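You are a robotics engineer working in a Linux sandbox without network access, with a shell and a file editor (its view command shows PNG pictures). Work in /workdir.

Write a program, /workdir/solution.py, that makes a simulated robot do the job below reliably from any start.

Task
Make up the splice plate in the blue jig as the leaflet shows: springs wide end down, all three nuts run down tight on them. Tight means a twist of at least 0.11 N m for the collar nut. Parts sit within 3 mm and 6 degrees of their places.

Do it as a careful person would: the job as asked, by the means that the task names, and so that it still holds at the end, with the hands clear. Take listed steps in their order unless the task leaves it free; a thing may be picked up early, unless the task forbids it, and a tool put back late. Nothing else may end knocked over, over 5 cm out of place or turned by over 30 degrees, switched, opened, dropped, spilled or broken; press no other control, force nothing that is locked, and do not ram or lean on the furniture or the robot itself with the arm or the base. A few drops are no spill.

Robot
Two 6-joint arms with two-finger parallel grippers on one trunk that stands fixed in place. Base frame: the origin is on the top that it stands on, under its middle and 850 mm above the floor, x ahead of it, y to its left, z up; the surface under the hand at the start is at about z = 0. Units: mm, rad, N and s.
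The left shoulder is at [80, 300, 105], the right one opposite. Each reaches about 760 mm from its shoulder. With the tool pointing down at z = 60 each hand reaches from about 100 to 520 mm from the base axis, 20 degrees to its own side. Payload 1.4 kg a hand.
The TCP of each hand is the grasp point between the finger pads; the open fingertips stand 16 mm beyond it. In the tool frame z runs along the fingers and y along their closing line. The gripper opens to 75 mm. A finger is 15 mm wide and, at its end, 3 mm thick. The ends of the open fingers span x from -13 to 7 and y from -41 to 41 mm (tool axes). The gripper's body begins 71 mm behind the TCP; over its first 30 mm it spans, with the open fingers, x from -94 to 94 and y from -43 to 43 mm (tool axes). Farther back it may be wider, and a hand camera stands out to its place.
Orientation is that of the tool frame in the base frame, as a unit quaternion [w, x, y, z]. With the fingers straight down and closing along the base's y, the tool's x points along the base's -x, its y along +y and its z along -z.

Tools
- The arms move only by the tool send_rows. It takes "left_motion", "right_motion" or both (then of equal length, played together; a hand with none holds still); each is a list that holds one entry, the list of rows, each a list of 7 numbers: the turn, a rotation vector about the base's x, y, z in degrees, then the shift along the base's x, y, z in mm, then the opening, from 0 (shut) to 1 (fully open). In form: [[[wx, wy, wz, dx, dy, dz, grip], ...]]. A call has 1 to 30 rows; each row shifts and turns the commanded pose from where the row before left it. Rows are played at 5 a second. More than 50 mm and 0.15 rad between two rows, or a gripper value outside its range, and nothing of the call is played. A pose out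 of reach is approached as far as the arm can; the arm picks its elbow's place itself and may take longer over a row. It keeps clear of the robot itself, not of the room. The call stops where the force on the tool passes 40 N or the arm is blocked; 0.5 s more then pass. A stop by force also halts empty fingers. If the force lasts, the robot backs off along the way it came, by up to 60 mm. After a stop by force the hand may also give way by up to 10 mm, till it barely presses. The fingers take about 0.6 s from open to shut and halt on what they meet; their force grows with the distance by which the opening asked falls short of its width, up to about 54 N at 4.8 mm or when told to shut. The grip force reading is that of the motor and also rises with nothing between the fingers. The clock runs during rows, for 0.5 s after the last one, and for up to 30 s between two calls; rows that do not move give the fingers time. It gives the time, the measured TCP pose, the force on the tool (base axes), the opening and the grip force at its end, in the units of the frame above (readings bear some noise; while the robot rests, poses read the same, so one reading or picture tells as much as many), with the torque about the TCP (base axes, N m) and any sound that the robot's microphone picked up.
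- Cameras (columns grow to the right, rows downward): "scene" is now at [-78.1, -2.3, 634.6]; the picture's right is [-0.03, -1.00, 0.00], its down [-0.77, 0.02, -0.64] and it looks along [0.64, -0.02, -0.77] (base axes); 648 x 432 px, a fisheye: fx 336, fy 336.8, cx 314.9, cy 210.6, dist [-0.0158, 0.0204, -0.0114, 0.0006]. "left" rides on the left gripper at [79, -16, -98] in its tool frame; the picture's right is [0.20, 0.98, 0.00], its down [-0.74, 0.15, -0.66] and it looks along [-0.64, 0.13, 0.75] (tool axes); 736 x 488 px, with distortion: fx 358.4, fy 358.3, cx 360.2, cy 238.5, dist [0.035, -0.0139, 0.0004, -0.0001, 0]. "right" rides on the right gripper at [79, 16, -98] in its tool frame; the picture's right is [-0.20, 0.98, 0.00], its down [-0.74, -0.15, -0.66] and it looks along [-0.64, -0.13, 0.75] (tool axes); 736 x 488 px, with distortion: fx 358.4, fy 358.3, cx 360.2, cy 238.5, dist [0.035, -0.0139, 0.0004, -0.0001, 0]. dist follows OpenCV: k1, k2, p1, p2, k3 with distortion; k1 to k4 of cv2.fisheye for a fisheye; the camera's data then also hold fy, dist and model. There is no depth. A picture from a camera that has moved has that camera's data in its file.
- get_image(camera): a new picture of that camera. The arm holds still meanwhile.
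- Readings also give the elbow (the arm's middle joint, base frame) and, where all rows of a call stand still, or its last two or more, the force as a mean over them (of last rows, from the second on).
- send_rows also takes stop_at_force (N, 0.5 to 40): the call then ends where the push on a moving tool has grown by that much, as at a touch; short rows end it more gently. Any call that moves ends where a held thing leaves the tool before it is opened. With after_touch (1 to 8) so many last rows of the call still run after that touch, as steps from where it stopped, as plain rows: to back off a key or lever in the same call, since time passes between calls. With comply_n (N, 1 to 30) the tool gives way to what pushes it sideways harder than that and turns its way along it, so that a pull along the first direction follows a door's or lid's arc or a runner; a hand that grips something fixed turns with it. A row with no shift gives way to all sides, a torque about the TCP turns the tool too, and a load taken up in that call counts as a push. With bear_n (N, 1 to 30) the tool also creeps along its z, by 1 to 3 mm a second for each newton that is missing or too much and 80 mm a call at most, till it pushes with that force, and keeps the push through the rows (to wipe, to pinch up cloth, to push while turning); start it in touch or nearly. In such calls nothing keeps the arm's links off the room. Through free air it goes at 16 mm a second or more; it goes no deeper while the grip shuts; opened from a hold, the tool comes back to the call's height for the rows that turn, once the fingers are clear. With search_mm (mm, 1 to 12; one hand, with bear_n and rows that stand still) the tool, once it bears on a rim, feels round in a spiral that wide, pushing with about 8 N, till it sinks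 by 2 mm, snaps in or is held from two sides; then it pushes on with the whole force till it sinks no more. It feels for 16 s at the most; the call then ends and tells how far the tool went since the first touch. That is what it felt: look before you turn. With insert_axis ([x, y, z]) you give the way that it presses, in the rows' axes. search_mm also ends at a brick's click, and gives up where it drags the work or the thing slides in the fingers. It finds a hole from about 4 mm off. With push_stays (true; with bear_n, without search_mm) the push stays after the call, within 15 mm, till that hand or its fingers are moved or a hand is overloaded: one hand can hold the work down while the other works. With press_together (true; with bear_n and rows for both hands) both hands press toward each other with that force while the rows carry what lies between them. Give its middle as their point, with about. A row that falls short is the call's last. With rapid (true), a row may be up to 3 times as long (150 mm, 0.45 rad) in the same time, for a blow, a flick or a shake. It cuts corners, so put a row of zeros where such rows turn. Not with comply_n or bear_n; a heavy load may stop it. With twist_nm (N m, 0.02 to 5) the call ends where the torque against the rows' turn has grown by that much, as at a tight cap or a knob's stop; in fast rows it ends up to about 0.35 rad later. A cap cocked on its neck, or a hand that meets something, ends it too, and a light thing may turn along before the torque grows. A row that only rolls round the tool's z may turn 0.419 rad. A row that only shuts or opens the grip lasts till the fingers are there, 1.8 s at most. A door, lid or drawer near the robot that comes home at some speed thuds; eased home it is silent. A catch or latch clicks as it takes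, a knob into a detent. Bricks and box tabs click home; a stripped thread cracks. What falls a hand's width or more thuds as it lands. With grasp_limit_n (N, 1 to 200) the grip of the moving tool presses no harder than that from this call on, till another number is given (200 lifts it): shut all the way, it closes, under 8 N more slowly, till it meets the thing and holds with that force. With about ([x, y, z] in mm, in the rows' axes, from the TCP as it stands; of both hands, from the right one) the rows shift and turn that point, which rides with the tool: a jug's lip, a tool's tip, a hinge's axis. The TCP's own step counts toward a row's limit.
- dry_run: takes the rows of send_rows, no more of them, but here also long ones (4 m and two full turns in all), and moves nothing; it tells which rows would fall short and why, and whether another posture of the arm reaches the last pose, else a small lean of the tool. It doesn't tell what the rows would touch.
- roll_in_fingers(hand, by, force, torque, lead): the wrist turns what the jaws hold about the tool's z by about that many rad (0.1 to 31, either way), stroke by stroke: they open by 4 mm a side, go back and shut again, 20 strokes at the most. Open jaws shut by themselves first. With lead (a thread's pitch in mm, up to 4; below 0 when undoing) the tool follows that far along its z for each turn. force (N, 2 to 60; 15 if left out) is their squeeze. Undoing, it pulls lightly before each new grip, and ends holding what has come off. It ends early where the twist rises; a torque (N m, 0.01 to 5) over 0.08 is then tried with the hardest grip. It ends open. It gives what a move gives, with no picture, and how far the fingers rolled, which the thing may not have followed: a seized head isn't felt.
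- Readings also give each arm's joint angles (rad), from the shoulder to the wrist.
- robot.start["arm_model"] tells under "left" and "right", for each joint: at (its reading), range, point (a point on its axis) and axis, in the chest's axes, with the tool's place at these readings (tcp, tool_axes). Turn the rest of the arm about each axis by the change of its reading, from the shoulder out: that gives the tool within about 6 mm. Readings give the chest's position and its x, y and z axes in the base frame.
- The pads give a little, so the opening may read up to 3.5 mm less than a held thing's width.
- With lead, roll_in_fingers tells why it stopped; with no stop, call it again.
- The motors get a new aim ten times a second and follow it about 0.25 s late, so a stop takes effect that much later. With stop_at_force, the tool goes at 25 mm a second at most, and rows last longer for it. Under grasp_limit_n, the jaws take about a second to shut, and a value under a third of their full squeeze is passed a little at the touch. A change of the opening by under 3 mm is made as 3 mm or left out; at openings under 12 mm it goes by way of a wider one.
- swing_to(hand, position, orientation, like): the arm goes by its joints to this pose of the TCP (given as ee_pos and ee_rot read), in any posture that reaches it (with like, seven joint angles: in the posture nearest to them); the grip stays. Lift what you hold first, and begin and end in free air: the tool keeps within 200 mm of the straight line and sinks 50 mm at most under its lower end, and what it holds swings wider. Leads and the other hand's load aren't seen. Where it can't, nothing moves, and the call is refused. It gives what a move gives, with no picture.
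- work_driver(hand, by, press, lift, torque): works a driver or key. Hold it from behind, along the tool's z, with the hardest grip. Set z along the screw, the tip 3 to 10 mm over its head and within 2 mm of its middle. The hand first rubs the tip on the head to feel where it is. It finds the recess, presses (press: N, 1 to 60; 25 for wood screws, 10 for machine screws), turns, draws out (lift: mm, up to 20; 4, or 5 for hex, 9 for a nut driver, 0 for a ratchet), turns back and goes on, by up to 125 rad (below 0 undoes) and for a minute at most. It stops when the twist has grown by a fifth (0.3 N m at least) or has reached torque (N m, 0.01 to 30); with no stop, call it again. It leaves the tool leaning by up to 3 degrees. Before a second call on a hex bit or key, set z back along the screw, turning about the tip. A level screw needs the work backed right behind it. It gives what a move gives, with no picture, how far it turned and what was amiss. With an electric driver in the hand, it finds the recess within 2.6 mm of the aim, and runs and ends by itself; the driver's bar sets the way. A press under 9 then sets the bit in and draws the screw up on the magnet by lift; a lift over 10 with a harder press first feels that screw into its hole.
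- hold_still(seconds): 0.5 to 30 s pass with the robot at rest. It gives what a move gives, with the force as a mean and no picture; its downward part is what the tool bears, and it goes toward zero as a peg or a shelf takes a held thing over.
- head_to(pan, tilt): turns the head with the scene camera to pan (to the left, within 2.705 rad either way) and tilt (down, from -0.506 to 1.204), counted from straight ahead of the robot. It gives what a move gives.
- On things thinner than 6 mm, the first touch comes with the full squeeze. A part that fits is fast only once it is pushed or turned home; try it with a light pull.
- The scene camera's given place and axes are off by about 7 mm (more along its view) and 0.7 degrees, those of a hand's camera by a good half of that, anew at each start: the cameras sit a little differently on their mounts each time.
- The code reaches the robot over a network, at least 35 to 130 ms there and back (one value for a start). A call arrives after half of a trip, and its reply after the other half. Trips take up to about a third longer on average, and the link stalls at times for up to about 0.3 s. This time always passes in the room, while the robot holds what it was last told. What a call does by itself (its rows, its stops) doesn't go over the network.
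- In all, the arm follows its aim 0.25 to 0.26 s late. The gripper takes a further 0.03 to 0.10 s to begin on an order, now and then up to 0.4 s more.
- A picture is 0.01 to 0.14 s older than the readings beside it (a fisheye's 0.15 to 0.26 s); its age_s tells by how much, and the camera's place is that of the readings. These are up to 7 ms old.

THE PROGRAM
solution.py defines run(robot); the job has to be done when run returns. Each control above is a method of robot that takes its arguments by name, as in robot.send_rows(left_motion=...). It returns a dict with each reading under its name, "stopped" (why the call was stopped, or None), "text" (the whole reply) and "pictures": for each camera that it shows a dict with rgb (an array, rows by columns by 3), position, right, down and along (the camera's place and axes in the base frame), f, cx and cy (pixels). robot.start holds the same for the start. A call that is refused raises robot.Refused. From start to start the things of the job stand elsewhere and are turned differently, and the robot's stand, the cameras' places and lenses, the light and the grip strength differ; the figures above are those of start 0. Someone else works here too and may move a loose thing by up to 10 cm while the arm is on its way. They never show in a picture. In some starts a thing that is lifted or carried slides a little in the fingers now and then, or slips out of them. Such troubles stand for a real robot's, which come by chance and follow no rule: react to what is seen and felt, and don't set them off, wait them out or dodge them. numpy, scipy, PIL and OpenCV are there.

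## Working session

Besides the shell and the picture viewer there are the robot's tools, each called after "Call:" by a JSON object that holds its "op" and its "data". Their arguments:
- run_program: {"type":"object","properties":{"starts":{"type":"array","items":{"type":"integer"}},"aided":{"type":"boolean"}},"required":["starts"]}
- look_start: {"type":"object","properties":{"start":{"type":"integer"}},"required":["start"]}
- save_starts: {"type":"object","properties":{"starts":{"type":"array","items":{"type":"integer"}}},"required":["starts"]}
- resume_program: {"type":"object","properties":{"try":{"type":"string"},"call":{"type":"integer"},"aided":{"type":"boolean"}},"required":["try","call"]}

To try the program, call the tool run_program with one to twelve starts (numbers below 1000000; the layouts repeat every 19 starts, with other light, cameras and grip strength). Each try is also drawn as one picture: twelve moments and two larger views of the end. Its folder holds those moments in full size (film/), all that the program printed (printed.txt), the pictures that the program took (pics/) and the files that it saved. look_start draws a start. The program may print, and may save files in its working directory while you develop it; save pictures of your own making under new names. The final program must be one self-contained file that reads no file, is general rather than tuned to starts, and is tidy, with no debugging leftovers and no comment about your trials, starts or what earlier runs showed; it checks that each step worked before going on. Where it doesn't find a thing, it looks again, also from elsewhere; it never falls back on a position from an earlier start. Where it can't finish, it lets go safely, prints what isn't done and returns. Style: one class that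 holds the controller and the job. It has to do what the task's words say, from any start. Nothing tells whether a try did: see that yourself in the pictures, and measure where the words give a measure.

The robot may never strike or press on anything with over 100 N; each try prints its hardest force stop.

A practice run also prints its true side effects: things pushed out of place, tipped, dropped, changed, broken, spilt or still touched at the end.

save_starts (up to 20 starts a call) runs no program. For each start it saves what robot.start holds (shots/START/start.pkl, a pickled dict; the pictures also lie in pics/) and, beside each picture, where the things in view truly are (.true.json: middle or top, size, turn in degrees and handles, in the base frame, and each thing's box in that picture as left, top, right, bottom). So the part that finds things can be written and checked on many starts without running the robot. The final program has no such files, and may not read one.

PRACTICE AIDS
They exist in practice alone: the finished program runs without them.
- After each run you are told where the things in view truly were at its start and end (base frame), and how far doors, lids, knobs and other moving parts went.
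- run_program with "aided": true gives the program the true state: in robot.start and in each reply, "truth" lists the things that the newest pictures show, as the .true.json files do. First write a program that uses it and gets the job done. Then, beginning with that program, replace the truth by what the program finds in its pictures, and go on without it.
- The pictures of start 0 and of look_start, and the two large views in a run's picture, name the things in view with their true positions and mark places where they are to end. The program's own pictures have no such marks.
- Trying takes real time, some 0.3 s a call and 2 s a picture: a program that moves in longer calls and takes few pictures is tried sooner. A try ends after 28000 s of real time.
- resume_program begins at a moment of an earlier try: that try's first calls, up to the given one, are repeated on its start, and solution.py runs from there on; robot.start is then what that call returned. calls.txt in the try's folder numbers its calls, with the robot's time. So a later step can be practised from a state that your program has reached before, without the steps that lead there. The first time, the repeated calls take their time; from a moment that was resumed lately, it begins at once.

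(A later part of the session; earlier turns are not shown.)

Call:
{"op": "run_program", "data": {"starts": [76,77,78,79,80,81,84,87,89,90,92,94], "aided": true}}

```text
start 76: the program ran to its end; ended at 1501 s after 1047 calls; force stops 0; side effects: none; picture: runs/016_start76/film.png
truly, at the start (base frame, mm): splice plate middle [280.0, 393.0, 27.0], turned -90.0 degrees; bare bolt middle [224.0, 330.0, 38.0], turned 135.0 degrees; dished washer middle [280.0, -155.0, 23.0], turned -90.0 degrees; cone spring middle [344.0, -168.0, 23.0], turned -151.0 degrees; dished washer middle [280.0, -220.0, 23.0], turned -90.0 degrees; cone spring middle [369.0, -224.0, 23.0], turned 128.0 degrees; bare bolt middle [210.0, 212.0, 38.0], turned 118.0 degrees; dished washer middle [280.0, -285.0, 23.0], turned -90.0 degrees; cone spring middle [350.0, -285.0, 23.0], turned -90.0 degrees; collar nut middle [315.0, -95.0, 19.0], turned 154.0 degrees; collar nut middle [420.0, -220.0, 19.0], turned -90.0 degrees; collar nut middle [232.0, -313.0, 19.0], turned 175.0 degrees; bolt jig middle [280.0, 100.0, 24.0], turned -90.0 degrees; green kit board middle [375.0, 100.0, 12.0], turned -90.0 degrees; leaflet middle [473.0, 100.0, 145.0], turned -90.0 degrees; short bracket middle [470.0, -580.0, 6.0], turned -20.0 degrees
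truly, at the end (base frame, mm): splice plate middle [280.0, 99.0, 40.0], turned 90.0 degrees; bare bolt middle [280.0, 100.0, 52.0], turned 88.0 degrees; dished washer middle [279.0, 200.0, 44.0], turned 60.0 degrees; cone spring middle [279.0, 200.0, 57.0], turned -89.0 degrees; bare bolt middle [280.0, 200.0, 52.0], turned 88.0 degrees; dished washer middle [280.0, 99.0, 44.0], turned 75.0 degrees; cone spring middle [280.0, 99.0, 57.0], turned 64.0 degrees; bare bolt middle [280.0, -1.0, 52.0], turned 89.0 degrees; dished washer middle [279.0, -1.0, 44.0], turned -75.0 degrees; cone spring middle [280.0, 0.0, 57.0], turned -46.0 degrees; collar nut middle [280.0, 200.0, 74.0], turned -143.0 degrees; collar nut middle [280.0, 100.0, 74.0], turned 42.0 degrees; collar nut middle [280.0, -1.0, 74.0], turned -84.0 degrees; ring spanner middle [246.0, -553.0, 4.0], turned -78.0 degrees; marker pen middle [330.0, -540.0, 9.0], turned -65.0 degrees; short bracket middle [470.0, -580.0, 6.0], turned -20.0 degrees
truly, parts that move: flange nut turns from 0 (shut) to 3703 (open) degrees: -0 at the start, -0 to -0 on the way, -0 at the end; flange nut turns from 0 (shut) to 3703 (open) degrees: -0 at the start, -0 to -0 on the way, -0 at the end; flange nut turns from 0 (shut) to 3703 (open) degrees: 0 at the start, 0 to 0 on the way, 0 at the end; sprung washer slides from 0 (shut) to 18 (open) mm: -0 at the start, -0 to -0 on the way, -0 at the end
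The splice plate is made up and its three nuts are tight.

start 77: the program ran to its end; ended at 1695 s after 1111 calls; force stops 0; side effects: none; picture: runs/016_start77/film.png
truly, at the start (base frame, mm): splice plate middle [280.0, 393.0, 27.0], turned -90.0 degrees; bare bolt middle [468.0, 552.0, 6.0], turned -67.0 degrees; dished washer middle [280.0, -155.0, 23.0], turned -90.0 degrees; cone spring middle [181.0, -119.0, 23.0], turned -15.0 degrees; bare bolt middle [457.0, 360.0, 38.0], turned 21.0 degrees; dished washer middle [280.0, -220.0, 23.0], turned -90.0 degrees; cone spring middle [471.0, -175.0, 23.0], turned -115.0 degrees; bare bolt middle [351.0, 60.0, 38.0], turned -85.0 degrees; dished washer middle [280.0, -285.0, 23.0], turned -90.0 degrees; cone spring middle [395.0, -339.0, 17.0], turned 67.0 degrees; collar nut middle [303.0, -100.0, 19.0], turned 51.0 degrees; collar nut middle [490.0, -252.0, 19.0], turned 103.0 degrees; collar nut middle [473.0, -341.0, 7.0], turned 61.0 degrees; bolt jig middle [280.0, 100.0, 24.0], turned -90.0 degrees; green kit board middle [375.0, 100.0, 12.0], turned -90.0 degrees; leaflet middle [473.0, 100.0, 145.0], turned -90.0 degrees
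truly, at the end (base frame, mm): splice plate middle [281.0, 100.0, 40.0], turned 90.0 degrees; dished washer middle [280.0, 199.0, 44.0], turned 60.0 degrees; cone spring middle [280.0, 198.0, 57.0], turned 65.0 degrees; bare bolt middle [280.0, 99.0, 52.0], turned 89.0 degrees; dished washer middle [279.0, 99.0, 44.0], turned -149.0 degrees; cone spring middle [281.0, 99.0, 57.0], turned -145.0 degrees; bare bolt middle [280.0, 0.0, 52.0], turned -92.0 degrees; dished washer middle [282.0, 0.0, 44.0], turned -45.0 degrees; cone spring middle [280.0, -1.0, 57.0], turned 21.0 degrees; collar nut middle [280.0, 199.0, 74.0], turned -84.0 degrees; collar nut middle [280.0, 99.0, 74.0], turned 102.0 degrees; collar nut middle [280.0, 0.0, 74.0], turned -173.0 degrees; ring spanner middle [246.0, -553.0, 4.0], turned -78.0 degrees; marker pen middle [330.0, -540.0, 9.0], turned -65.0 degrees; short bracket middle [470.0, -580.0, 6.0], turned -20.0 degrees; bolt jig middle [280.0, 100.0, 24.0], turned -90.0 degrees
truly, parts that move: flange nut turns from 0 (shut) to 3703 (open) degrees: -0 at the start, -0 to -0 on the way, 0 at the end; sprung washer slides from 0 (shut) to 18 (open) mm: -0 at the start, -0 to 8 on the way, -0 at the end; flange nut turns from 0 (shut) to 3703 (open) degrees: -0 at the start, -0 to -0 on the way, -0 at the end; flange nut turns from 0 (shut) to 3703 (open) degrees: 0 at the start, 0 to 0 on the way, 0 at the end; flange nut turns from 0 (shut) to 3703 (open) degrees: 0 at the start, 0 to 0 on the way, 0 at the end; flange nut turns from 0 (shut) to 3703 (open) degrees: -0 at the start, -0 to -0 on the way, -0 at the end
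The splice plate is made up and its three nuts are tight.

start 78: the program ran to its end; ended at 1726 s after 1083 calls; force stops 0; side effects: none; picture: runs/016_start78/film.png
truly, at the start (base frame, mm): splice plate middle [280.0, 293.0, 27.0], turned -90.0 degrees; bare bolt middle [469.0, 313.0, 38.0], turned 123.0 degrees; dished washer middle [280.0, -255.0, 23.0], turned -90.0 degrees; cone spring middle [190.0, -5.0, 23.0], turned -144.0 degrees; bare bolt middle [505.0, 266.0, 38.0], turned -145.0 degrees; dished washer middle [280.0, -320.0, 23.0], turned -90.0 degrees; cone spring middle [350.0, -320.0, 23.0], turned -90.0 degrees; bare bolt middle [222.0, 162.0, 38.0], turned 77.0 degrees; dished washer middle [280.0, -385.0, 23.0], turned -90.0 degrees; cone spring middle [388.0, -435.0, 18.0], turned 71.0 degrees; collar nut middle [212.0, -121.0, 19.0], turned 11.0 degrees; collar nut middle [420.0, -320.0, 19.0], turned -90.0 degrees; slotted rail middle [645.0, 392.0, 50.0], turned -89.0 degrees; slotted rail middle [650.0, -191.0, 50.0], turned -90.0 degrees; sprung washer middle [649.0, 152.0, 111.0], slid to 8.0 (shut 0.0, open 18.0); hammer bolt middle [649.0, 152.0, 115.0], turned -89.0 degrees
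truly, at the end (base frame, mm): splice plate middle [280.0, -2.0, 40.0], turned 90.0 degrees; bare bolt middle [280.0, 100.0, 52.0], turned 88.0 degrees; dished washer middle [280.0, 101.0, 44.0], turned 44.0 degrees; cone spring middle [281.0, 100.0, 57.0], turned -103.0 degrees; bare bolt middle [280.0, 0.0, 52.0], turned -92.0 degrees; dished washer middle [279.0, 0.0, 44.0], turned -1.0 degrees; cone spring middle [280.0, 0.0, 57.0], turned 11.0 degrees; bare bolt middle [280.0, -100.0, 52.0], turned 88.0 degrees; dished washer middle [279.0, -100.0, 44.0], turned -75.0 degrees; cone spring middle [280.0, -100.0, 57.0], turned -13.0 degrees; collar nut middle [280.0, 100.0, 74.0], turned 43.0 degrees; collar nut middle [280.0, 0.0, 74.0], turned 97.0 degrees; collar nut middle [280.0, -100.0, 74.0], turned 156.0 degrees; hammer bolt middle [314.0, 541.0, 26.0], turned -33.0 degrees; sprung washer middle [314.0, 541.0, 14.0], slid to -0.0 (shut 0.0, open 18.0); sprung washer middle [333.0, 590.0, 36.0], slid to -0.0 (shut 0.0, open 18.0)
truly, parts that move: sprung washer slides from 0 (shut) to 18 (open) mm: 8 at the start, -0 to 8 on the way, -0 at the end; flange nut turns from 0 (shut) to 3703 (open) degrees: -0 at the start, -0 to -0 on the way, 0 at the end; flange nut turns from 0 (shut) to 3703 (open) degrees: -0 at the start, -0 to -0 on the way, -0 at the end; flange nut turns from 0 (shut) to 3703 (open) degrees: -0 at the start, -0 to -0 on the way, -0 at the end; flange nut turns from 0 (shut) to 3703 (open) degrees: 0 at the start, 0 to 0 on the way, 0 at the end; flange nut turns from 0 (shut) to 3703 (open) degrees: 0 at the start, 0 to 0 on the way, 0 at the end; flange nut turns from 0 (shut) to 2051 (open) degrees: 0 at the start, 0 to 0 on the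 way, 0 at the end; deep socket turns from 0 (shut) to 360 (open) degrees: -0 at the start, -0 to -0 on the way, -0 at the end
The splice plate is made up and its three nuts are tight.

start 79: the program ran to its end; ended at 1497 s after 1010 calls; force stops 0; side effects: none; picture: runs/016_start79/film.png
truly, at the start (base frame, mm): splice plate middle [280.0, 393.0, 27.0], turned -90.0 degrees; bare bolt middle [210.0, 448.0, 38.0], turned -105.0 degrees; dished washer middle [280.0, -155.0, 23.0], turned -90.0 degrees; cone spring middle [342.0, -147.0, 23.0], turned -95.0 degrees; bare bolt middle [461.0, 408.0, 38.0], turned 69.0 degrees; dished washer middle [280.0, -220.0, 23.0], turned -90.0 degrees; cone spring middle [350.0, -220.0, 23.0], turned -90.0 degrees; bare bolt middle [402.0, 543.0, 26.0], turned 59.0 degrees; dished washer middle [280.0, -285.0, 23.0], turned -90.0 degrees; cone spring middle [485.0, -238.0, 23.0], turned -94.0 degrees; collar nut middle [320.0, -65.0, 19.0], turned -23.0 degrees; collar nut middle [405.0, -233.0, 19.0], turned 146.0 degrees; collar nut middle [420.0, -285.0, 19.0], turned -90.0 degrees; bolt jig middle [280.0, 100.0, 24.0], turned -90.0 degrees; green kit board middle [375.0, 100.0, 12.0], turned -90.0 degrees; leaflet middle [473.0, 100.0, 145.0], turned -90.0 degrees
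truly, at the end (base frame, mm): splice plate middle [280.0, 99.0, 40.0], turned 90.0 degrees; bare bolt middle [280.0, 100.0, 52.0], turned -92.0 degrees; dished washer middle [278.0, 201.0, 44.0], turned -74.0 degrees; bare bolt middle [280.0, 0.0, 52.0], turned 88.0 degrees; dished washer middle [279.0, 98.0, 44.0], turned -136.0 degrees; cone spring middle [280.0, 100.0, 57.0], turned 42.0 degrees; dished washer middle [281.0, 1.0, 44.0], turned -44.0 degrees; cone spring middle [281.0, 0.0, 57.0], turned -87.0 degrees; collar nut middle [280.0, 200.0, 74.0], turned 37.0 degrees; collar nut middle [280.0, 100.0, 74.0], turned -24.0 degrees; collar nut middle [280.0, 0.0, 74.0], turned -148.0 degrees; ring spanner middle [246.0, -553.0, 4.0], turned -78.0 degrees; marker pen middle [330.0, -540.0, 9.0], turned -65.0 degrees; short bracket middle [470.0, -580.0, 6.0], turned -20.0 degrees; bolt jig middle [280.0, 100.0, 24.0], turned -90.0 degrees; flange nut middle [338.0, -765.0, 126.0], turned to 0.0 degrees (shut 0.0, open 1438.0)
truly, parts that move: flange nut turns from 0 (shut) to 3703 (open) degrees: 0 at the start, 0 to 0 on the way, 0 at the end; sprung washer slides from 0 (shut) to 18 (open) mm: -0 at the start, -0 to -0 on the way, -0 at the end; flange nut turns from 0 (shut) to 1438 (open) degrees: 0 at the start, 0 to 0 on the way, 0 at the end
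The splice plate is made up and its three nuts are tight.

start 80: the program ran to its end; ended at 1889 s after 1131 calls; force stops 0; side effects: none; picture: runs/016_start80/film.png
truly, at the start (base frame, mm): splice plate middle [230.0, 343.0, 27.0], turned -90.0 degrees; bare bolt middle [334.0, 493.0, 26.0], turned -127.0 degrees; dished washer middle [230.0, -205.0, 23.0], turned -90.0 degrees; cone spring middle [300.0, -205.0, 23.0], turned -90.0 degrees; bare bolt middle [452.0, 320.0, 38.0], turned 66.0 degrees; dished washer middle [230.0, -270.0, 23.0], turned -90.0 degrees; cone spring middle [300.0, -270.0, 23.0], turned -90.0 degrees; dished washer middle [230.0, -335.0, 23.0], turned -90.0 degrees; cone spring middle [376.0, -362.0, 23.0], turned 31.0 degrees; collar nut middle [150.0, -85.0, 19.0], turned -73.0 degrees; collar nut middle [370.0, -270.0, 19.0], turned -90.0 degrees; collar nut middle [432.0, -346.0, 19.0], turned -151.0 degrees; slotted rail middle [600.0, -141.0, 50.0], turned -90.0 degrees; leaflet middle [423.0, 50.0, 145.0], turned -90.0 degrees; green kit board middle [325.0, 50.0, 12.0], turned -90.0 degrees; bolt jig middle [230.0, 50.0, 24.0], turned -90.0 degrees
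truly, at the end (base frame, mm): splice plate middle [230.0, 50.0, 40.0], turned 90.0 degrees; dished washer middle [229.0, 149.0, 44.0], turned -150.0 degrees; cone spring middle [228.0, 149.0, 57.0], turned 122.0 degrees; dished washer middle [230.0, 50.0, 44.0], turned -46.0 degrees; cone spring middle [229.0, 50.0, 57.0], turned -73.0 degrees; bare bolt middle [230.0, 50.0, 52.0], turned -92.0 degrees; dished washer middle [229.0, -50.0, 44.0], turned -15.0 degrees; cone spring middle [231.0, -50.0, 57.0], turned 139.0 degrees; collar nut middle [230.0, 150.0, 74.0], turned -81.0 degrees; collar nut middle [230.0, 50.0, 74.0], turned -142.0 degrees; collar nut middle [230.0, -50.0, 74.0], turned 156.0 degrees; ring spanner middle [196.0, -603.0, 4.0], turned -78.0 degrees; marker pen middle [280.0, -590.0, 9.0], turned -65.0 degrees; short bracket middle [420.0, -630.0, 6.0], turned -20.0 degrees; bolt jig middle [230.0, 50.0, 24.0], turned -90.0 degrees; flange nut middle [288.0, -815.0, 126.0], turned to 0.0 degrees (shut 0.0, open 1438.0)
truly, parts that move: flange nut turns from 0 (shut) to 3703 (open) degrees: -0 at the start, -0 to -0 on the way, 0 at the end; sprung washer slides from 0 (shut) to 18 (open) mm: -0 at the start, -0 to 8 on the way, -0 at the end; flange nut turns from 0 (shut) to 2051 (open) degrees: 0 at the start, 0 to 0 on the way, 0 at the end; flange nut turns from 0 (shut) to 1438 (open) degrees: 0 at the start, 0 to 0 on the way, 0 at the end
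The splice plate is made up and its three nuts are tight.

start 81: the program ran to its end; ended at 1406 s after 958 calls; force stops 0; side effects: none; picture: runs/016_start81/film.png
truly, at the start (base frame, mm): splice plate middle [280.0, 793.0, 27.0], turned -90.0 degrees; bare bolt middle [441.0, 827.0, 38.0], turned -27.0 degrees; dished washer middle [280.0, 245.0, 23.0], turned -90.0 degrees; cone spring middle [344.0, 233.0, 23.0], turned -175.0 degrees; bare bolt middle [224.0, 701.0, 38.0], turned 150.0 degrees; dished washer middle [280.0, 180.0, 23.0], turned -90.0 degrees; cone spring middle [350.0, 180.0, 23.0], turned -90.0 degrees; bare bolt middle [223.0, 837.0, 38.0], turned -112.0 degrees; dished washer middle [280.0, 115.0, 23.0], turned -90.0 degrees; cone spring middle [360.0, 86.0, 23.0], turned -31.0 degrees; collar nut middle [235.0, 296.0, 19.0], turned -148.0 degrees; collar nut middle [420.0, 180.0, 19.0], turned -90.0 degrees; collar nut middle [216.0, 62.0, 7.0], turned 142.0 degrees; sprung washer middle [438.0, -365.0, 111.0], slid to 11.0 (shut 0.0, open 18.0); flange nut middle [338.0, -365.0, 126.0], turned to 0.0 degrees (shut 0.0, open 1438.0); sprung washer middle [338.0, -365.0, 111.0], slid to 11.0 (shut 0.0, open 18.0)
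truly, at the end (base frame, mm): splice plate middle [281.0, 499.0, 40.0], turned -90.0 degrees; bare bolt middle [280.0, 400.0, 52.0], turned 88.0 degrees; dished washer middle [282.0, 500.0, 44.0], turned -45.0 degrees; cone spring middle [280.0, 399.0, 57.0], turned -31.0 degrees; dished washer middle [279.0, 400.0, 44.0], turned -90.0 degrees; cone spring middle [280.0, 500.0, 57.0], turned 51.0 degrees; collar nut middle [280.0, 500.0, 74.0], turned -145.0 degrees; collar nut middle [280.0, 400.0, 74.0], turned -159.0 degrees; flange nut middle [338.0, -365.0, 126.0], turned to 0.0 degrees (shut 0.0, open 1438.0); sprung washer middle [338.0, -365.0, 111.0], slid to 11.0 (shut 0.0, open 18.0); hammer bolt middle [338.0, -365.0, 112.0], turned -90.0 degrees; bolt jig middle [280.0, 500.0, 24.0], turned -90.0 degrees; rail offcut middle [338.0, -365.0, 50.0], turned -180.0 degrees; long bracket middle [388.0, -381.0, 66.0], turned -180.0 degrees; flange nut middle [438.0, -365.0, 126.0], turned to 0.0 degrees (shut 0.0, open 1438.0); sprung washer middle [438.0, -365.0, 111.0], slid to 11.0 (shut 0.0, open 18.0)
truly, parts that move: sprung washer slides from 0 (shut) to 18 (open) mm: 11 at the start, 11 to 11 on the way, 11 at the end; flange nut turns from 0 (shut) to 1438 (open) degrees: 0 at the start, 0 to 0 on the way, 0 at the end; flange nut turns from 0 (shut) to 1438 (open) degrees: 0 at the start, 0 to 0 on the way, 0 at the end; flange nut turns from 0 (shut) to 1438 (open) degrees: 0 at the start, 0 to 0 on the way, 0 at the end
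The splice plate is made up and its three nuts are tight.

start 84: the program ran to its end; ended at 1577 s after 1020 calls; force stops 0; side effects: none; picture: runs/016_start84/film.png
truly, at the start (base frame, mm): splice plate middle [230.0, 393.0, 27.0], turned -90.0 degrees; bare bolt middle [425.0, 500.0, 38.0], turned -14.0 degrees; dished washer middle [230.0, -155.0, 23.0], turned -90.0 degrees; cone spring middle [300.0, -155.0, 23.0], turned -90.0 degrees; bare bolt middle [386.0, 386.0, 38.0], turned 116.0 degrees; dished washer middle [230.0, -220.0, 23.0], turned -90.0 degrees; cone spring middle [401.0, -218.0, 23.0], turned 52.0 degrees; bare bolt middle [393.0, 446.0, 38.0], turned -69.0 degrees; dished washer middle [230.0, -285.0, 23.0], turned -90.0 degrees; cone spring middle [429.0, -290.0, 23.0], turned 160.0 degrees; collar nut middle [347.0, -169.0, 19.0], turned 158.0 degrees; collar nut middle [348.0, -233.0, 19.0], turned -52.0 degrees; collar nut middle [368.0, -335.0, 13.0], turned 174.0 degrees; leaflet middle [423.0, 100.0, 145.0], turned -90.0 degrees; green kit board middle [325.0, 100.0, 12.0], turned -90.0 degrees; bolt jig middle [230.0, 100.0, 24.0], turned -90.0 degrees
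truly, at the end (base frame, mm): splice plate middle [229.0, 98.0, 40.0], turned 90.0 degrees; dished washer middle [230.0, 199.0, 44.0], turned 60.0 degrees; bare bolt middle [230.0, 0.0, 52.0], turned 88.0 degrees; dished washer middle [231.0, 101.0, 44.0], turned -119.0 degrees; cone spring middle [229.0, 100.0, 57.0], turned 56.0 degrees; dished washer middle [231.0, 0.0, 44.0], turned -15.0 degrees; cone spring middle [230.0, -1.0, 57.0], turned -99.0 degrees; collar nut middle [230.0, 199.0, 74.0], turned -24.0 degrees; collar nut middle [230.0, 99.0, 74.0], turned 96.0 degrees; collar nut middle [230.0, 0.0, 74.0], turned -86.0 degrees; ring spanner middle [196.0, -553.0, 4.0], turned -78.0 degrees; marker pen middle [280.0, -540.0, 9.0], turned -65.0 degrees; short bracket middle [420.0, -580.0, 6.0], turned -20.0 degrees; flange nut middle [288.0, -765.0, 126.0], turned to 0.0 degrees (shut 0.0, open 1438.0); sprung washer middle [288.0, -765.0, 111.0], slid to 11.0 (shut 0.0, open 18.0); bolt jig middle [230.0, 100.0, 24.0], turned -90.0 degrees
truly, parts that move: flange nut turns from 0 (shut) to 3703 (open) degrees: 0 at the start, 0 to 0 on the way, 0 at the end; sprung washer slides from 0 (shut) to 18 (open) mm: -0 at the start, -0 to 11 on the way, 11 at the end; flange nut turns from 0 (shut) to 3703 (open) degrees: -0 at the start, -0 to -0 on the way, -0 at the end; flange nut turns from 0 (shut) to 3703 (open) degrees: -0 at the start, -0 to -0 on the way, -0 at the end; flange nut turns from 0 (shut) to 3703 (open) degrees: 0 at the start, 0 to 0 on the way, 0 at the end; flange nut turns from 0 (shut) to 1438 (open) degrees: 0 at the start, 0 to 0 on the way, 0 at the end
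The splice plate is made up and its three nuts are tight.

start 87: the program ran to its end; ended at 1613 s after 1079 calls; force stops 0; side effects: none; picture: runs/016_start87/film.png
truly, at the start (base frame, mm): splice plate middle [280.0, 443.0, 27.0], turned -90.0 degrees; bare bolt middle [211.0, 371.0, 38.0], turned -57.0 degrees; dished washer middle [280.0, -105.0, 23.0], turned -90.0 degrees; cone spring middle [350.0, -105.0, 23.0], turned -90.0 degrees; dished washer middle [280.0, -170.0, 23.0], turned -90.0 degrees; cone spring middle [350.0, -170.0, 23.0], turned -90.0 degrees; bare bolt middle [444.0, 628.0, 6.0], turned -3.0 degrees; dished washer middle [280.0, -235.0, 23.0], turned -90.0 degrees; cone spring middle [353.0, -254.0, 23.0], turned -25.0 degrees; collar nut middle [348.0, -51.0, 19.0], turned -71.0 degrees; collar nut middle [430.0, -169.0, 19.0], turned -113.0 degrees; collar nut middle [403.0, -310.0, 7.0], turned -155.0 degrees; bolt jig middle [280.0, 150.0, 24.0], turned -90.0 degrees; green kit board middle [375.0, 150.0, 12.0], turned -90.0 degrees; leaflet middle [473.0, 150.0, 145.0], turned -90.0 degrees; marker pen middle [330.0, -490.0, 9.0], turned -65.0 degrees
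truly, at the end (base frame, mm): splice plate middle [280.0, 149.0, 40.0], turned 90.0 degrees; bare bolt middle [280.0, 50.0, 52.0], turned -92.0 degrees; dished washer middle [279.0, 250.0, 44.0], turned 59.0 degrees; cone spring middle [280.0, 250.0, 57.0], turned -31.0 degrees; bare bolt middle [280.0, 150.0, 52.0], turned -92.0 degrees; dished washer middle [280.0, 148.0, 44.0], turned -60.0 degrees; cone spring middle [280.0, 151.0, 57.0], turned -66.0 degrees; bare bolt middle [280.0, 250.0, 52.0], turned 88.0 degrees; dished washer middle [280.0, 50.0, 44.0], turned -44.0 degrees; cone spring middle [281.0, 50.0, 57.0], turned 37.0 degrees; collar nut middle [280.0, 250.0, 74.0], turned 156.0 degrees; collar nut middle [280.0, 150.0, 74.0], turned -23.0 degrees; collar nut middle [280.0, 50.0, 74.0], turned 36.0 degrees; ring spanner middle [246.0, -503.0, 4.0], turned -78.0 degrees; marker pen middle [330.0, -490.0, 9.0], turned -65.0 degrees; flange nut middle [314.0, 691.0, 40.0], turned to 0.0 degrees (shut 0.0, open 3703.0)
truly, parts that move: flange nut turns from 0 (shut) to 3703 (open) degrees: 0 at the start, 0 to 0 on the way, 0 at the end; sprung washer slides from 0 (shut) to 18 (open) mm: -0 at the start, -0 to -0 on the way, -0 at the end; flange nut turns from 0 (shut) to 1438 (open) degrees: 0 at the start, 0 to 0 on the way, 0 at the end
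The splice plate is made up and its three nuts are tight.

start 89: the program ran to its end; ended at 1636 s after 1086 calls; force stops 0; side effects: none; picture: runs/016_start89/film.png
truly, at the start (base frame, mm): splice plate middle [230.0, 293.0, 27.0], turned -90.0 degrees; bare bolt middle [392.0, 466.0, 6.0], turned 5.0 degrees; dished washer middle [230.0, -255.0, 23.0], turned -90.0 degrees; cone spring middle [300.0, -255.0, 23.0], turned -90.0 degrees; dished washer middle [230.0, -320.0, 23.0], turned -90.0 degrees; cone spring middle [300.0, -320.0, 23.0], turned -90.0 degrees; bare bolt middle [442.0, 279.0, 38.0], turned -12.0 degrees; dished washer middle [230.0, -385.0, 23.0], turned -90.0 degrees; cone spring middle [300.0, -385.0, 23.0], turned -90.0 degrees; collar nut middle [347.0, -243.0, 19.0], turned -172.0 degrees; collar nut middle [407.0, -320.0, 19.0], turned -113.0 degrees; collar nut middle [384.0, -411.0, 19.0], turned -147.0 degrees; flange nut middle [597.0, 252.0, 129.0], turned to 0.0 degrees (shut 0.0, open 2051.0); sprung washer middle [597.0, 252.0, 111.0], slid to 8.0 (shut 0.0, open 18.0); hammer bolt middle [597.0, 252.0, 115.0], turned -89.0 degrees; slotted rail middle [595.0, 392.0, 50.0], turned -89.0 degrees
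truly, at the end (base frame, mm): splice plate middle [230.0, 1.0, 40.0], turned 90.0 degrees; bare bolt middle [230.0, 100.0, 52.0], turned -92.0 degrees; dished washer middle [229.0, 101.0, 44.0], turned -90.0 degrees; cone spring middle [229.0, 100.0, 57.0], turned -58.0 degrees; bare bolt middle [230.0, 0.0, 52.0], turned 88.0 degrees; dished washer middle [229.0, -2.0, 44.0], turned -30.0 degrees; cone spring middle [230.0, -1.0, 57.0], turned 4.0 degrees; bare bolt middle [230.0, -100.0, 52.0], turned -92.0 degrees; dished washer middle [230.0, -101.0, 44.0], turned -60.0 degrees; cone spring middle [229.0, -101.0, 57.0], turned 4.0 degrees; collar nut middle [230.0, 100.0, 74.0], turned 95.0 degrees; collar nut middle [230.0, 0.0, 74.0], turned 158.0 degrees; collar nut middle [230.0, -100.0, 74.0], turned 112.0 degrees; hammer bolt middle [282.0, 601.0, 35.0], turned 4.0 degrees; marker pen middle [280.0, -640.0, 9.0], turned -65.0 degrees; ring spanner middle [196.0, -653.0, 4.0], turned -78.0 degrees
truly, parts that move: flange nut turns from 0 (shut) to 2051 (open) degrees: 0 at the start, 0 to 0 on the way, 0 at the end; sprung washer slides from 0 (shut) to 18 (open) mm: 8 at the start, -0 to 8 on the way, -0 at the end; flange nut turns from 0 (shut) to 3703 (open) degrees: 0 at the start, 0 to 0 on the way, 0 at the end; flange nut turns from 0 (shut) to 3703 (open) degrees: 0 at the start, 0 to 0 on the way, 0 at the end; flange nut turns from 0 (shut) to 3703 (open) degrees: 0 at the start, 0 to 0 on the way, 0 at the end; flange nut turns from 0 (shut) to 3703 (open) degrees: -0 at the start, -0 to -0 on the way, -0 at the end; flange nut turns from 0 (shut) to 3703 (open) degrees: -0 at the start, -0 to -0 on the way, -0 at the end; flange nut turns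 from 0 (shut) to 3703 (open) degrees: 0 at the start, 0 to 0 on the way, 0 at the end
The splice plate is made up and its three nuts are tight.

start 90: the program ran to its end; ended at 1577 s after 880 calls; force stops 0; side effects: none; picture: runs/016_start90/film.png
truly, at the start (base frame, mm): splice plate middle [230.0, 493.0, 27.0], turned -90.0 degrees; bare bolt middle [449.0, 489.0, 38.0], turned -40.0 degrees; dished washer middle [230.0, -55.0, 23.0], turned -90.0 degrees; cone spring middle [300.0, -55.0, 23.0], turned -90.0 degrees; bare bolt middle [146.0, 482.0, 38.0], turned 18.0 degrees; dished washer middle [230.0, -120.0, 23.0], turned -90.0 degrees; cone spring middle [300.0, -120.0, 23.0], turned -90.0 degrees; bare bolt middle [158.0, 318.0, 38.0], turned -27.0 degrees; dished washer middle [230.0, -185.0, 23.0], turned -90.0 degrees; cone spring middle [300.0, -185.0, 23.0], turned -90.0 degrees; collar nut middle [200.0, 26.0, 19.0], turned 115.0 degrees; collar nut middle [370.0, -120.0, 19.0], turned -90.0 degrees; collar nut middle [449.0, -224.0, 19.0], turned -19.0 degrees; leaflet middle [423.0, 200.0, 145.0], turned -90.0 degrees; green kit board middle [325.0, 200.0, 12.0], turned -90.0 degrees; bolt jig middle [230.0, 200.0, 24.0], turned -90.0 degrees
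truly, at the end (base frame, mm): splice plate middle [229.0, 200.0, 40.0], turned 90.0 degrees; bare bolt middle [230.0, 300.0, 52.0], turned -90.0 degrees; dished washer middle [229.0, 299.0, 44.0], turned -129.0 degrees; cone spring middle [391.0, -15.0, 23.0], turned -95.0 degrees; bare bolt middle [230.0, 200.0, 52.0], turned -90.0 degrees; dished washer middle [229.0, 199.0, 44.0], turned -149.0 degrees; cone spring middle [230.0, 300.0, 57.0], turned 77.0 degrees; bare bolt middle [230.0, 100.0, 52.0], turned -91.0 degrees; dished washer middle [230.0, 99.0, 44.0], turned 75.0 degrees; cone spring middle [229.0, 199.0, 57.0], turned -36.0 degrees; collar nut middle [200.0, 26.0, 19.0], turned 115.0 degrees; collar nut middle [370.0, -120.0, 19.0], turned -90.0 degrees; collar nut middle [449.0, -224.0, 19.0], turned -19.0 degrees; ring spanner middle [196.0, -453.0, 4.0], turned -78.0 degrees; marker pen middle [280.0, -440.0, 9.0], turned -65.0 degrees; bolt jig middle [230.0, 200.0, 24.0], turned -90.0 degrees
truly, parts that move: flange nut turns from 0 (shut) to 1438 (open) degrees: 0 at the start, 0 to 0 on the way, 0 at the end; flange nut turns from 0 (shut) to 3703 (open) degrees: 0 at the start, 0 to 0 on the way, 0 at the end; flange nut turns from 0 (shut) to 2051 (open) degrees: 0 at the start, 0 to 0 on the way, 0 at the end; sprung washer slides from 0 (shut) to 18 (open) mm: 11 at the start, -0 to 11 on the way, -0 at the end
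Stopped, as the spring cannot be gripped where it lies.
Not fitted: 1 x spring, 3 x nut

start 92: the program ran to its end; ended at 1690 s after 1128 calls; force stops 0; side effects: none; picture: runs/016_start92/film.png
truly, at the start (base frame, mm): splice plate middle [280.0, 443.0, 27.0], turned -90.0 degrees; bare bolt middle [445.0, 401.0, 38.0], turned -2.0 degrees; dished washer middle [280.0, -105.0, 23.0], turned -90.0 degrees; cone spring middle [373.0, -99.0, 23.0], turned 87.0 degrees; bare bolt middle [222.0, 448.0, 38.0], turned -94.0 degrees; dished washer middle [280.0, -170.0, 23.0], turned -90.0 degrees; cone spring middle [350.0, -170.0, 23.0], turned -90.0 degrees; bare bolt middle [450.0, 499.0, 38.0], turned -50.0 degrees; dished washer middle [280.0, -235.0, 23.0], turned -90.0 degrees; cone spring middle [380.0, -289.0, 17.0], turned 177.0 degrees; collar nut middle [347.0, 114.0, 19.0], turned 155.0 degrees; collar nut middle [340.0, -222.0, 19.0], turned -20.0 degrees; collar nut middle [493.0, -284.0, 13.0], turned -150.0 degrees; bolt jig middle [280.0, 150.0, 24.0], turned -90.0 degrees; green kit board middle [375.0, 150.0, 12.0], turned -90.0 degrees; leaflet middle [473.0, 150.0, 145.0], turned -90.0 degrees
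truly, at the end (base frame, mm): splice plate middle [280.0, 149.0, 40.0], turned 90.0 degrees; bare bolt middle [280.0, 150.0, 52.0], turned 88.0 degrees; dished washer middle [282.0, 249.0, 44.0], turned 69.0 degrees; cone spring middle [281.0, 249.0, 57.0], turned -63.0 degrees; dished washer middle [281.0, 148.0, 44.0], turned -31.0 degrees; cone spring middle [280.0, 150.0, 57.0], turned -61.0 degrees; bare bolt middle [280.0, 49.0, 52.0], turned -92.0 degrees; dished washer middle [280.0, 50.0, 44.0], turned -31.0 degrees; cone spring middle [280.0, 51.0, 57.0], turned -50.0 degrees; collar nut middle [280.0, 249.0, 74.0], turned -144.0 degrees; collar nut middle [280.0, 150.0, 74.0], turned -21.0 degrees; collar nut middle [280.0, 49.0, 74.0], turned 36.0 degrees; ring spanner middle [246.0, -503.0, 4.0], turned -78.0 degrees; marker pen middle [330.0, -490.0, 9.0], turned -65.0 degrees; bolt jig middle [280.0, 150.0, 24.0], turned -90.0 degrees; short bracket middle [470.0, -530.0, 6.0], turned -20.0 degrees
truly, parts that move: sprung washer slides from 0 (shut) to 18 (open) mm: -0 at the start, -0 to 8 on the way, 8 at the end; flange nut turns from 0 (shut) to 3703 (open) degrees: 0 at the start, 0 to 0 on the way, 0 at the end; flange nut turns from 0 (shut) to 3703 (open) degrees: 0 at the start, 0 to 0 on the way, 0 at the end; flange nut turns from 0 (shut) to 3703 (open) degrees: -0 at the start, -0 to -0 on the way, -0 at the end
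The splice plate is made up and its three nuts are tight.

start 94: the program ran to its end; ended at 1483 s after 1072 calls; force stops 0; side effects: none; picture: runs/016_start94/film.png
truly, at the start (base frame, mm): splice plate middle [280.0, 493.0, 27.0], turned -90.0 degrees; dished washer middle [280.0, -55.0, 23.0], turned -90.0 degrees; cone spring middle [363.0, -52.0, 23.0], turned -149.0 degrees; dished washer middle [280.0, -120.0, 23.0], turned -90.0 degrees; cone spring middle [353.0, -111.0, 23.0], turned 28.0 degrees; bare bolt middle [346.0, 159.0, 38.0], turned 46.0 degrees; dished washer middle [280.0, -185.0, 23.0], turned -90.0 degrees; cone spring middle [354.0, -238.0, 17.0], turned 97.0 degrees; collar nut middle [314.0, 27.0, 19.0], turned 127.0 degrees; collar nut middle [407.0, -131.0, 19.0], turned -73.0 degrees; collar nut middle [499.0, -260.0, 7.0], turned 86.0 degrees; bolt jig middle [280.0, 200.0, 24.0], turned -90.0 degrees; green kit board middle [375.0, 200.0, 12.0], turned -90.0 degrees; leaflet middle [473.0, 200.0, 145.0], turned -90.0 degrees; marker pen middle [330.0, -440.0, 9.0], turned -65.0 degrees; short bracket middle [470.0, -480.0, 6.0], turned -20.0 degrees
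truly, at the end (base frame, mm): splice plate middle [280.0, 200.0, 40.0], turned 90.0 degrees; bare bolt middle [280.0, 99.0, 52.0], turned -92.0 degrees; dished washer middle [279.0, 300.0, 44.0], turned -120.0 degrees; cone spring middle [280.0, 299.0, 57.0], turned -61.0 degrees; bare bolt middle [280.0, 300.0, 52.0], turned -92.0 degrees; dished washer middle [278.0, 201.0, 44.0], turned 45.0 degrees; cone spring middle [280.0, 199.0, 57.0], turned 173.0 degrees; bare bolt middle [280.0, 199.0, 52.0], turned 88.0 degrees; dished washer middle [281.0, 99.0, 44.0], turned 89.0 degrees; cone spring middle [280.0, 99.0, 57.0], turned 78.0 degrees; collar nut middle [280.0, 300.0, 74.0], turned 151.0 degrees; collar nut middle [280.0, 199.0, 74.0], turned 100.0 degrees; collar nut middle [280.0, 99.0, 74.0], turned -22.0 degrees; ring spanner middle [246.0, -453.0, 4.0], turned -78.0 degrees; marker pen middle [330.0, -440.0, 9.0], turned -65.0 degrees; bolt jig middle [280.0, 200.0, 24.0], turned -90.0 degrees
truly, parts that move: flange nut turns from 0 (shut) to 1438 (open) degrees: 0 at the start, 0 to 0 on the way, 0 at the end; sprung washer slides from 0 (shut) to 18 (open) mm: 11 at the start, 8 to 11 on the way, 8 at the end; flange nut turns from 0 (shut) to 3703 (open) degrees: 0 at the start, 0 to 0 on the way, 0 at the end; flange nut turns from 0 (shut) to 2051 (open) degrees: 0 at the start, 0 to 0 on the way, 0 at the end
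The splice plate is made up and its three nuts are tight.
```

```bash
cd /workdir/dev; grep -c TROUBLE ../runs/016_*/dev.txt; grep -n "spring" ../runs/016_start90/dev.txt | sed -n '1,200p' | awk '/ATTEMPT spring -100/{f=1} f' | cut -c1-190 | head -50
```

```text
../runs/016_start76/dev.txt:0
../runs/016_start77/dev.txt:0
../runs/016_start78/dev.txt:2
../runs/016_start79/dev.txt:1
../runs/016_start80/dev.txt:1
../runs/016_start81/dev.txt:1
../runs/016_start84/dev.txt:2
../runs/016_start87/dev.txt:0
../runs/016_start89/dev.txt:1
../runs/016_start90/dev.txt:22
../runs/016_start92/dev.txt:0
../runs/016_start94/dev.txt:1
284: 643 t920 ATTEMPT spring -100.0 cpu 97
285: 645 t924  locate 0.78 spring [ 150.2 -222.5   21.5] lean 0.3 yaw -91 | true [ 153. -221.   23.] tilt 0 yaw -110.0
286: 645 t924  plan spring -100.0 ('right', 'lean', 45, 'lvl', 8, 'bite', 5, 'open', 41, 'give', 4.5, 'relay')
287: 648 t940  locate 0.56 spring [ 152.6 -214.4   21.2] lean 0.0 yaw -91 | true [ 153. -221.   23.] tilt 0 yaw -110.0
288: 648 t940  plan spring -100.0 ('right', 'lean', 50, 'lvl', 8, 'bite', 5, 'open', 49, 'give', 7.0, 'relay')
289: 650 t950  locate 0.56 spring [ 152.6 -214.4   21.2] lean 0.0 yaw -91 | true [ 153. -221.   23.] tilt 0 yaw -110.0
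290: 652 t951  locate 0.56 spring [ 152.6 -214.4   21.2] lean 0.0 yaw -91 | true [ 153. -221.   23.] tilt 0 yaw -110.0
294: 660 t961 TROUBLE RuntimeError('the spring slipped out of the fingers') ['attempt', 'bring', 'lift', 'glide', 'play']
302: 674 t990 ATTEMPT spring -100.0 cpu 111
303: 674 t990 search {} ['spring']
305: 689 t1020  note 0.45 spring [ 157.6 -221.9   28.4] lean 27.0 yaw -152 | true [ 161. -215.   23.] tilt 0 yaw -95.0
307: 689 t1020  plan spring -100.0 ('right', 'lean', -15, 'lvl', 8, 'bite', 5, 'open', 49, 'give', 7.0, 'relay')
308: 692 t1035  locate 0.80 spring [ 160.1 -212.1   28.4] lean 27.3 yaw -145 | true [ 161. -215.   23.] tilt 0 yaw -95.0
309: 692 t1035  plan spring -100.0 None
310: 692 t1035  plan spring -100.0 None
311: 692 t1035  plan spring -100.0 None
312: 692 t1035 TROUBLE RuntimeError('the spring cannot be gripped where it lies') ['attempt', 'bring', 'approach']
320: 706 t1079 ATTEMPT spring -100.0 cpu 141
321: 706 t1079  plan spring -100.0 None
322: 706 t1079  plan spring -100.0 None
323: 706 t1079 TROUBLE RuntimeError('the spring cannot be gripped where it lies') ['attempt', 'bring', 'approach']
331: 716 t1107 ATTEMPT spring -100.0 cpu 151
332: 716 t1107  plan spring -100.0 None
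333: 716 t1107  plan spring -100.0 None
334: 716 t1107 TROUBLE RuntimeError('the spring cannot be gripped where it lies') ['attempt', 'bring', 'approach']
342: 726 t1134 ATTEMPT spring -100.0 cpu 161
343: 726 t1134  plan spring -100.0 None
344: 726 t1134  plan spring -100.0 None
345: 726 t1134 TROUBLE RuntimeError('the spring cannot be gripped where it lies') ['attempt', 'bring', 'approach']
353: 736 t1162 ATTEMPT spring -100.0 cpu 170
354: 736 t1162  plan spring -100.0 None
355: 736 t1162  plan spring -100.0 None
356: 736 t1162 TROUBLE RuntimeError('the spring cannot be gripped where it lies') ['attempt', 'bring', 'approach']
364: 746 t1190 ATTEMPT spring -100.0 cpu 181
365: 746 t1190  plan spring -100.0 None
366: 746 t1190  plan spring -100.0 None
367: 746 t1190 TROUBLE RuntimeError('the spring cannot be gripped where it lies') ['attempt', 'bring', 'approach']
375: 756 t1218 ATTEMPT spring -100.0 cpu 191
376: 756 t1218  plan spring -100.0 None
377: 756 t1218  plan spring -100.0 None
378: 756 t1218 TROUBLE RuntimeError('the spring cannot be gripped where it lies') ['attempt', 'bring', 'approach']
386: 766 t1247 ATTEMPT spring -100.0 cpu 202
387: 766 t1247  plan spring -100.0 None
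388: 766 t1247  plan spring -100.0 None
389: 766 t1247 TROUBLE RuntimeError('the spring cannot be gripped where it lies') ['attempt', 'bring', 'approach']
397: 776 t1276 ATTEMPT spring -100.0 cpu 213
398: 776 t1276  plan spring -100.0 None
399: 776 t1276  plan spring -100.0 None
400: 776 t1276 TROUBLE RuntimeError('the spring cannot be gripped where it lies') ['attempt', 'bring', 'approach']
408: 786 t1305 ATTEMPT spring -100.0 cpu 224
```

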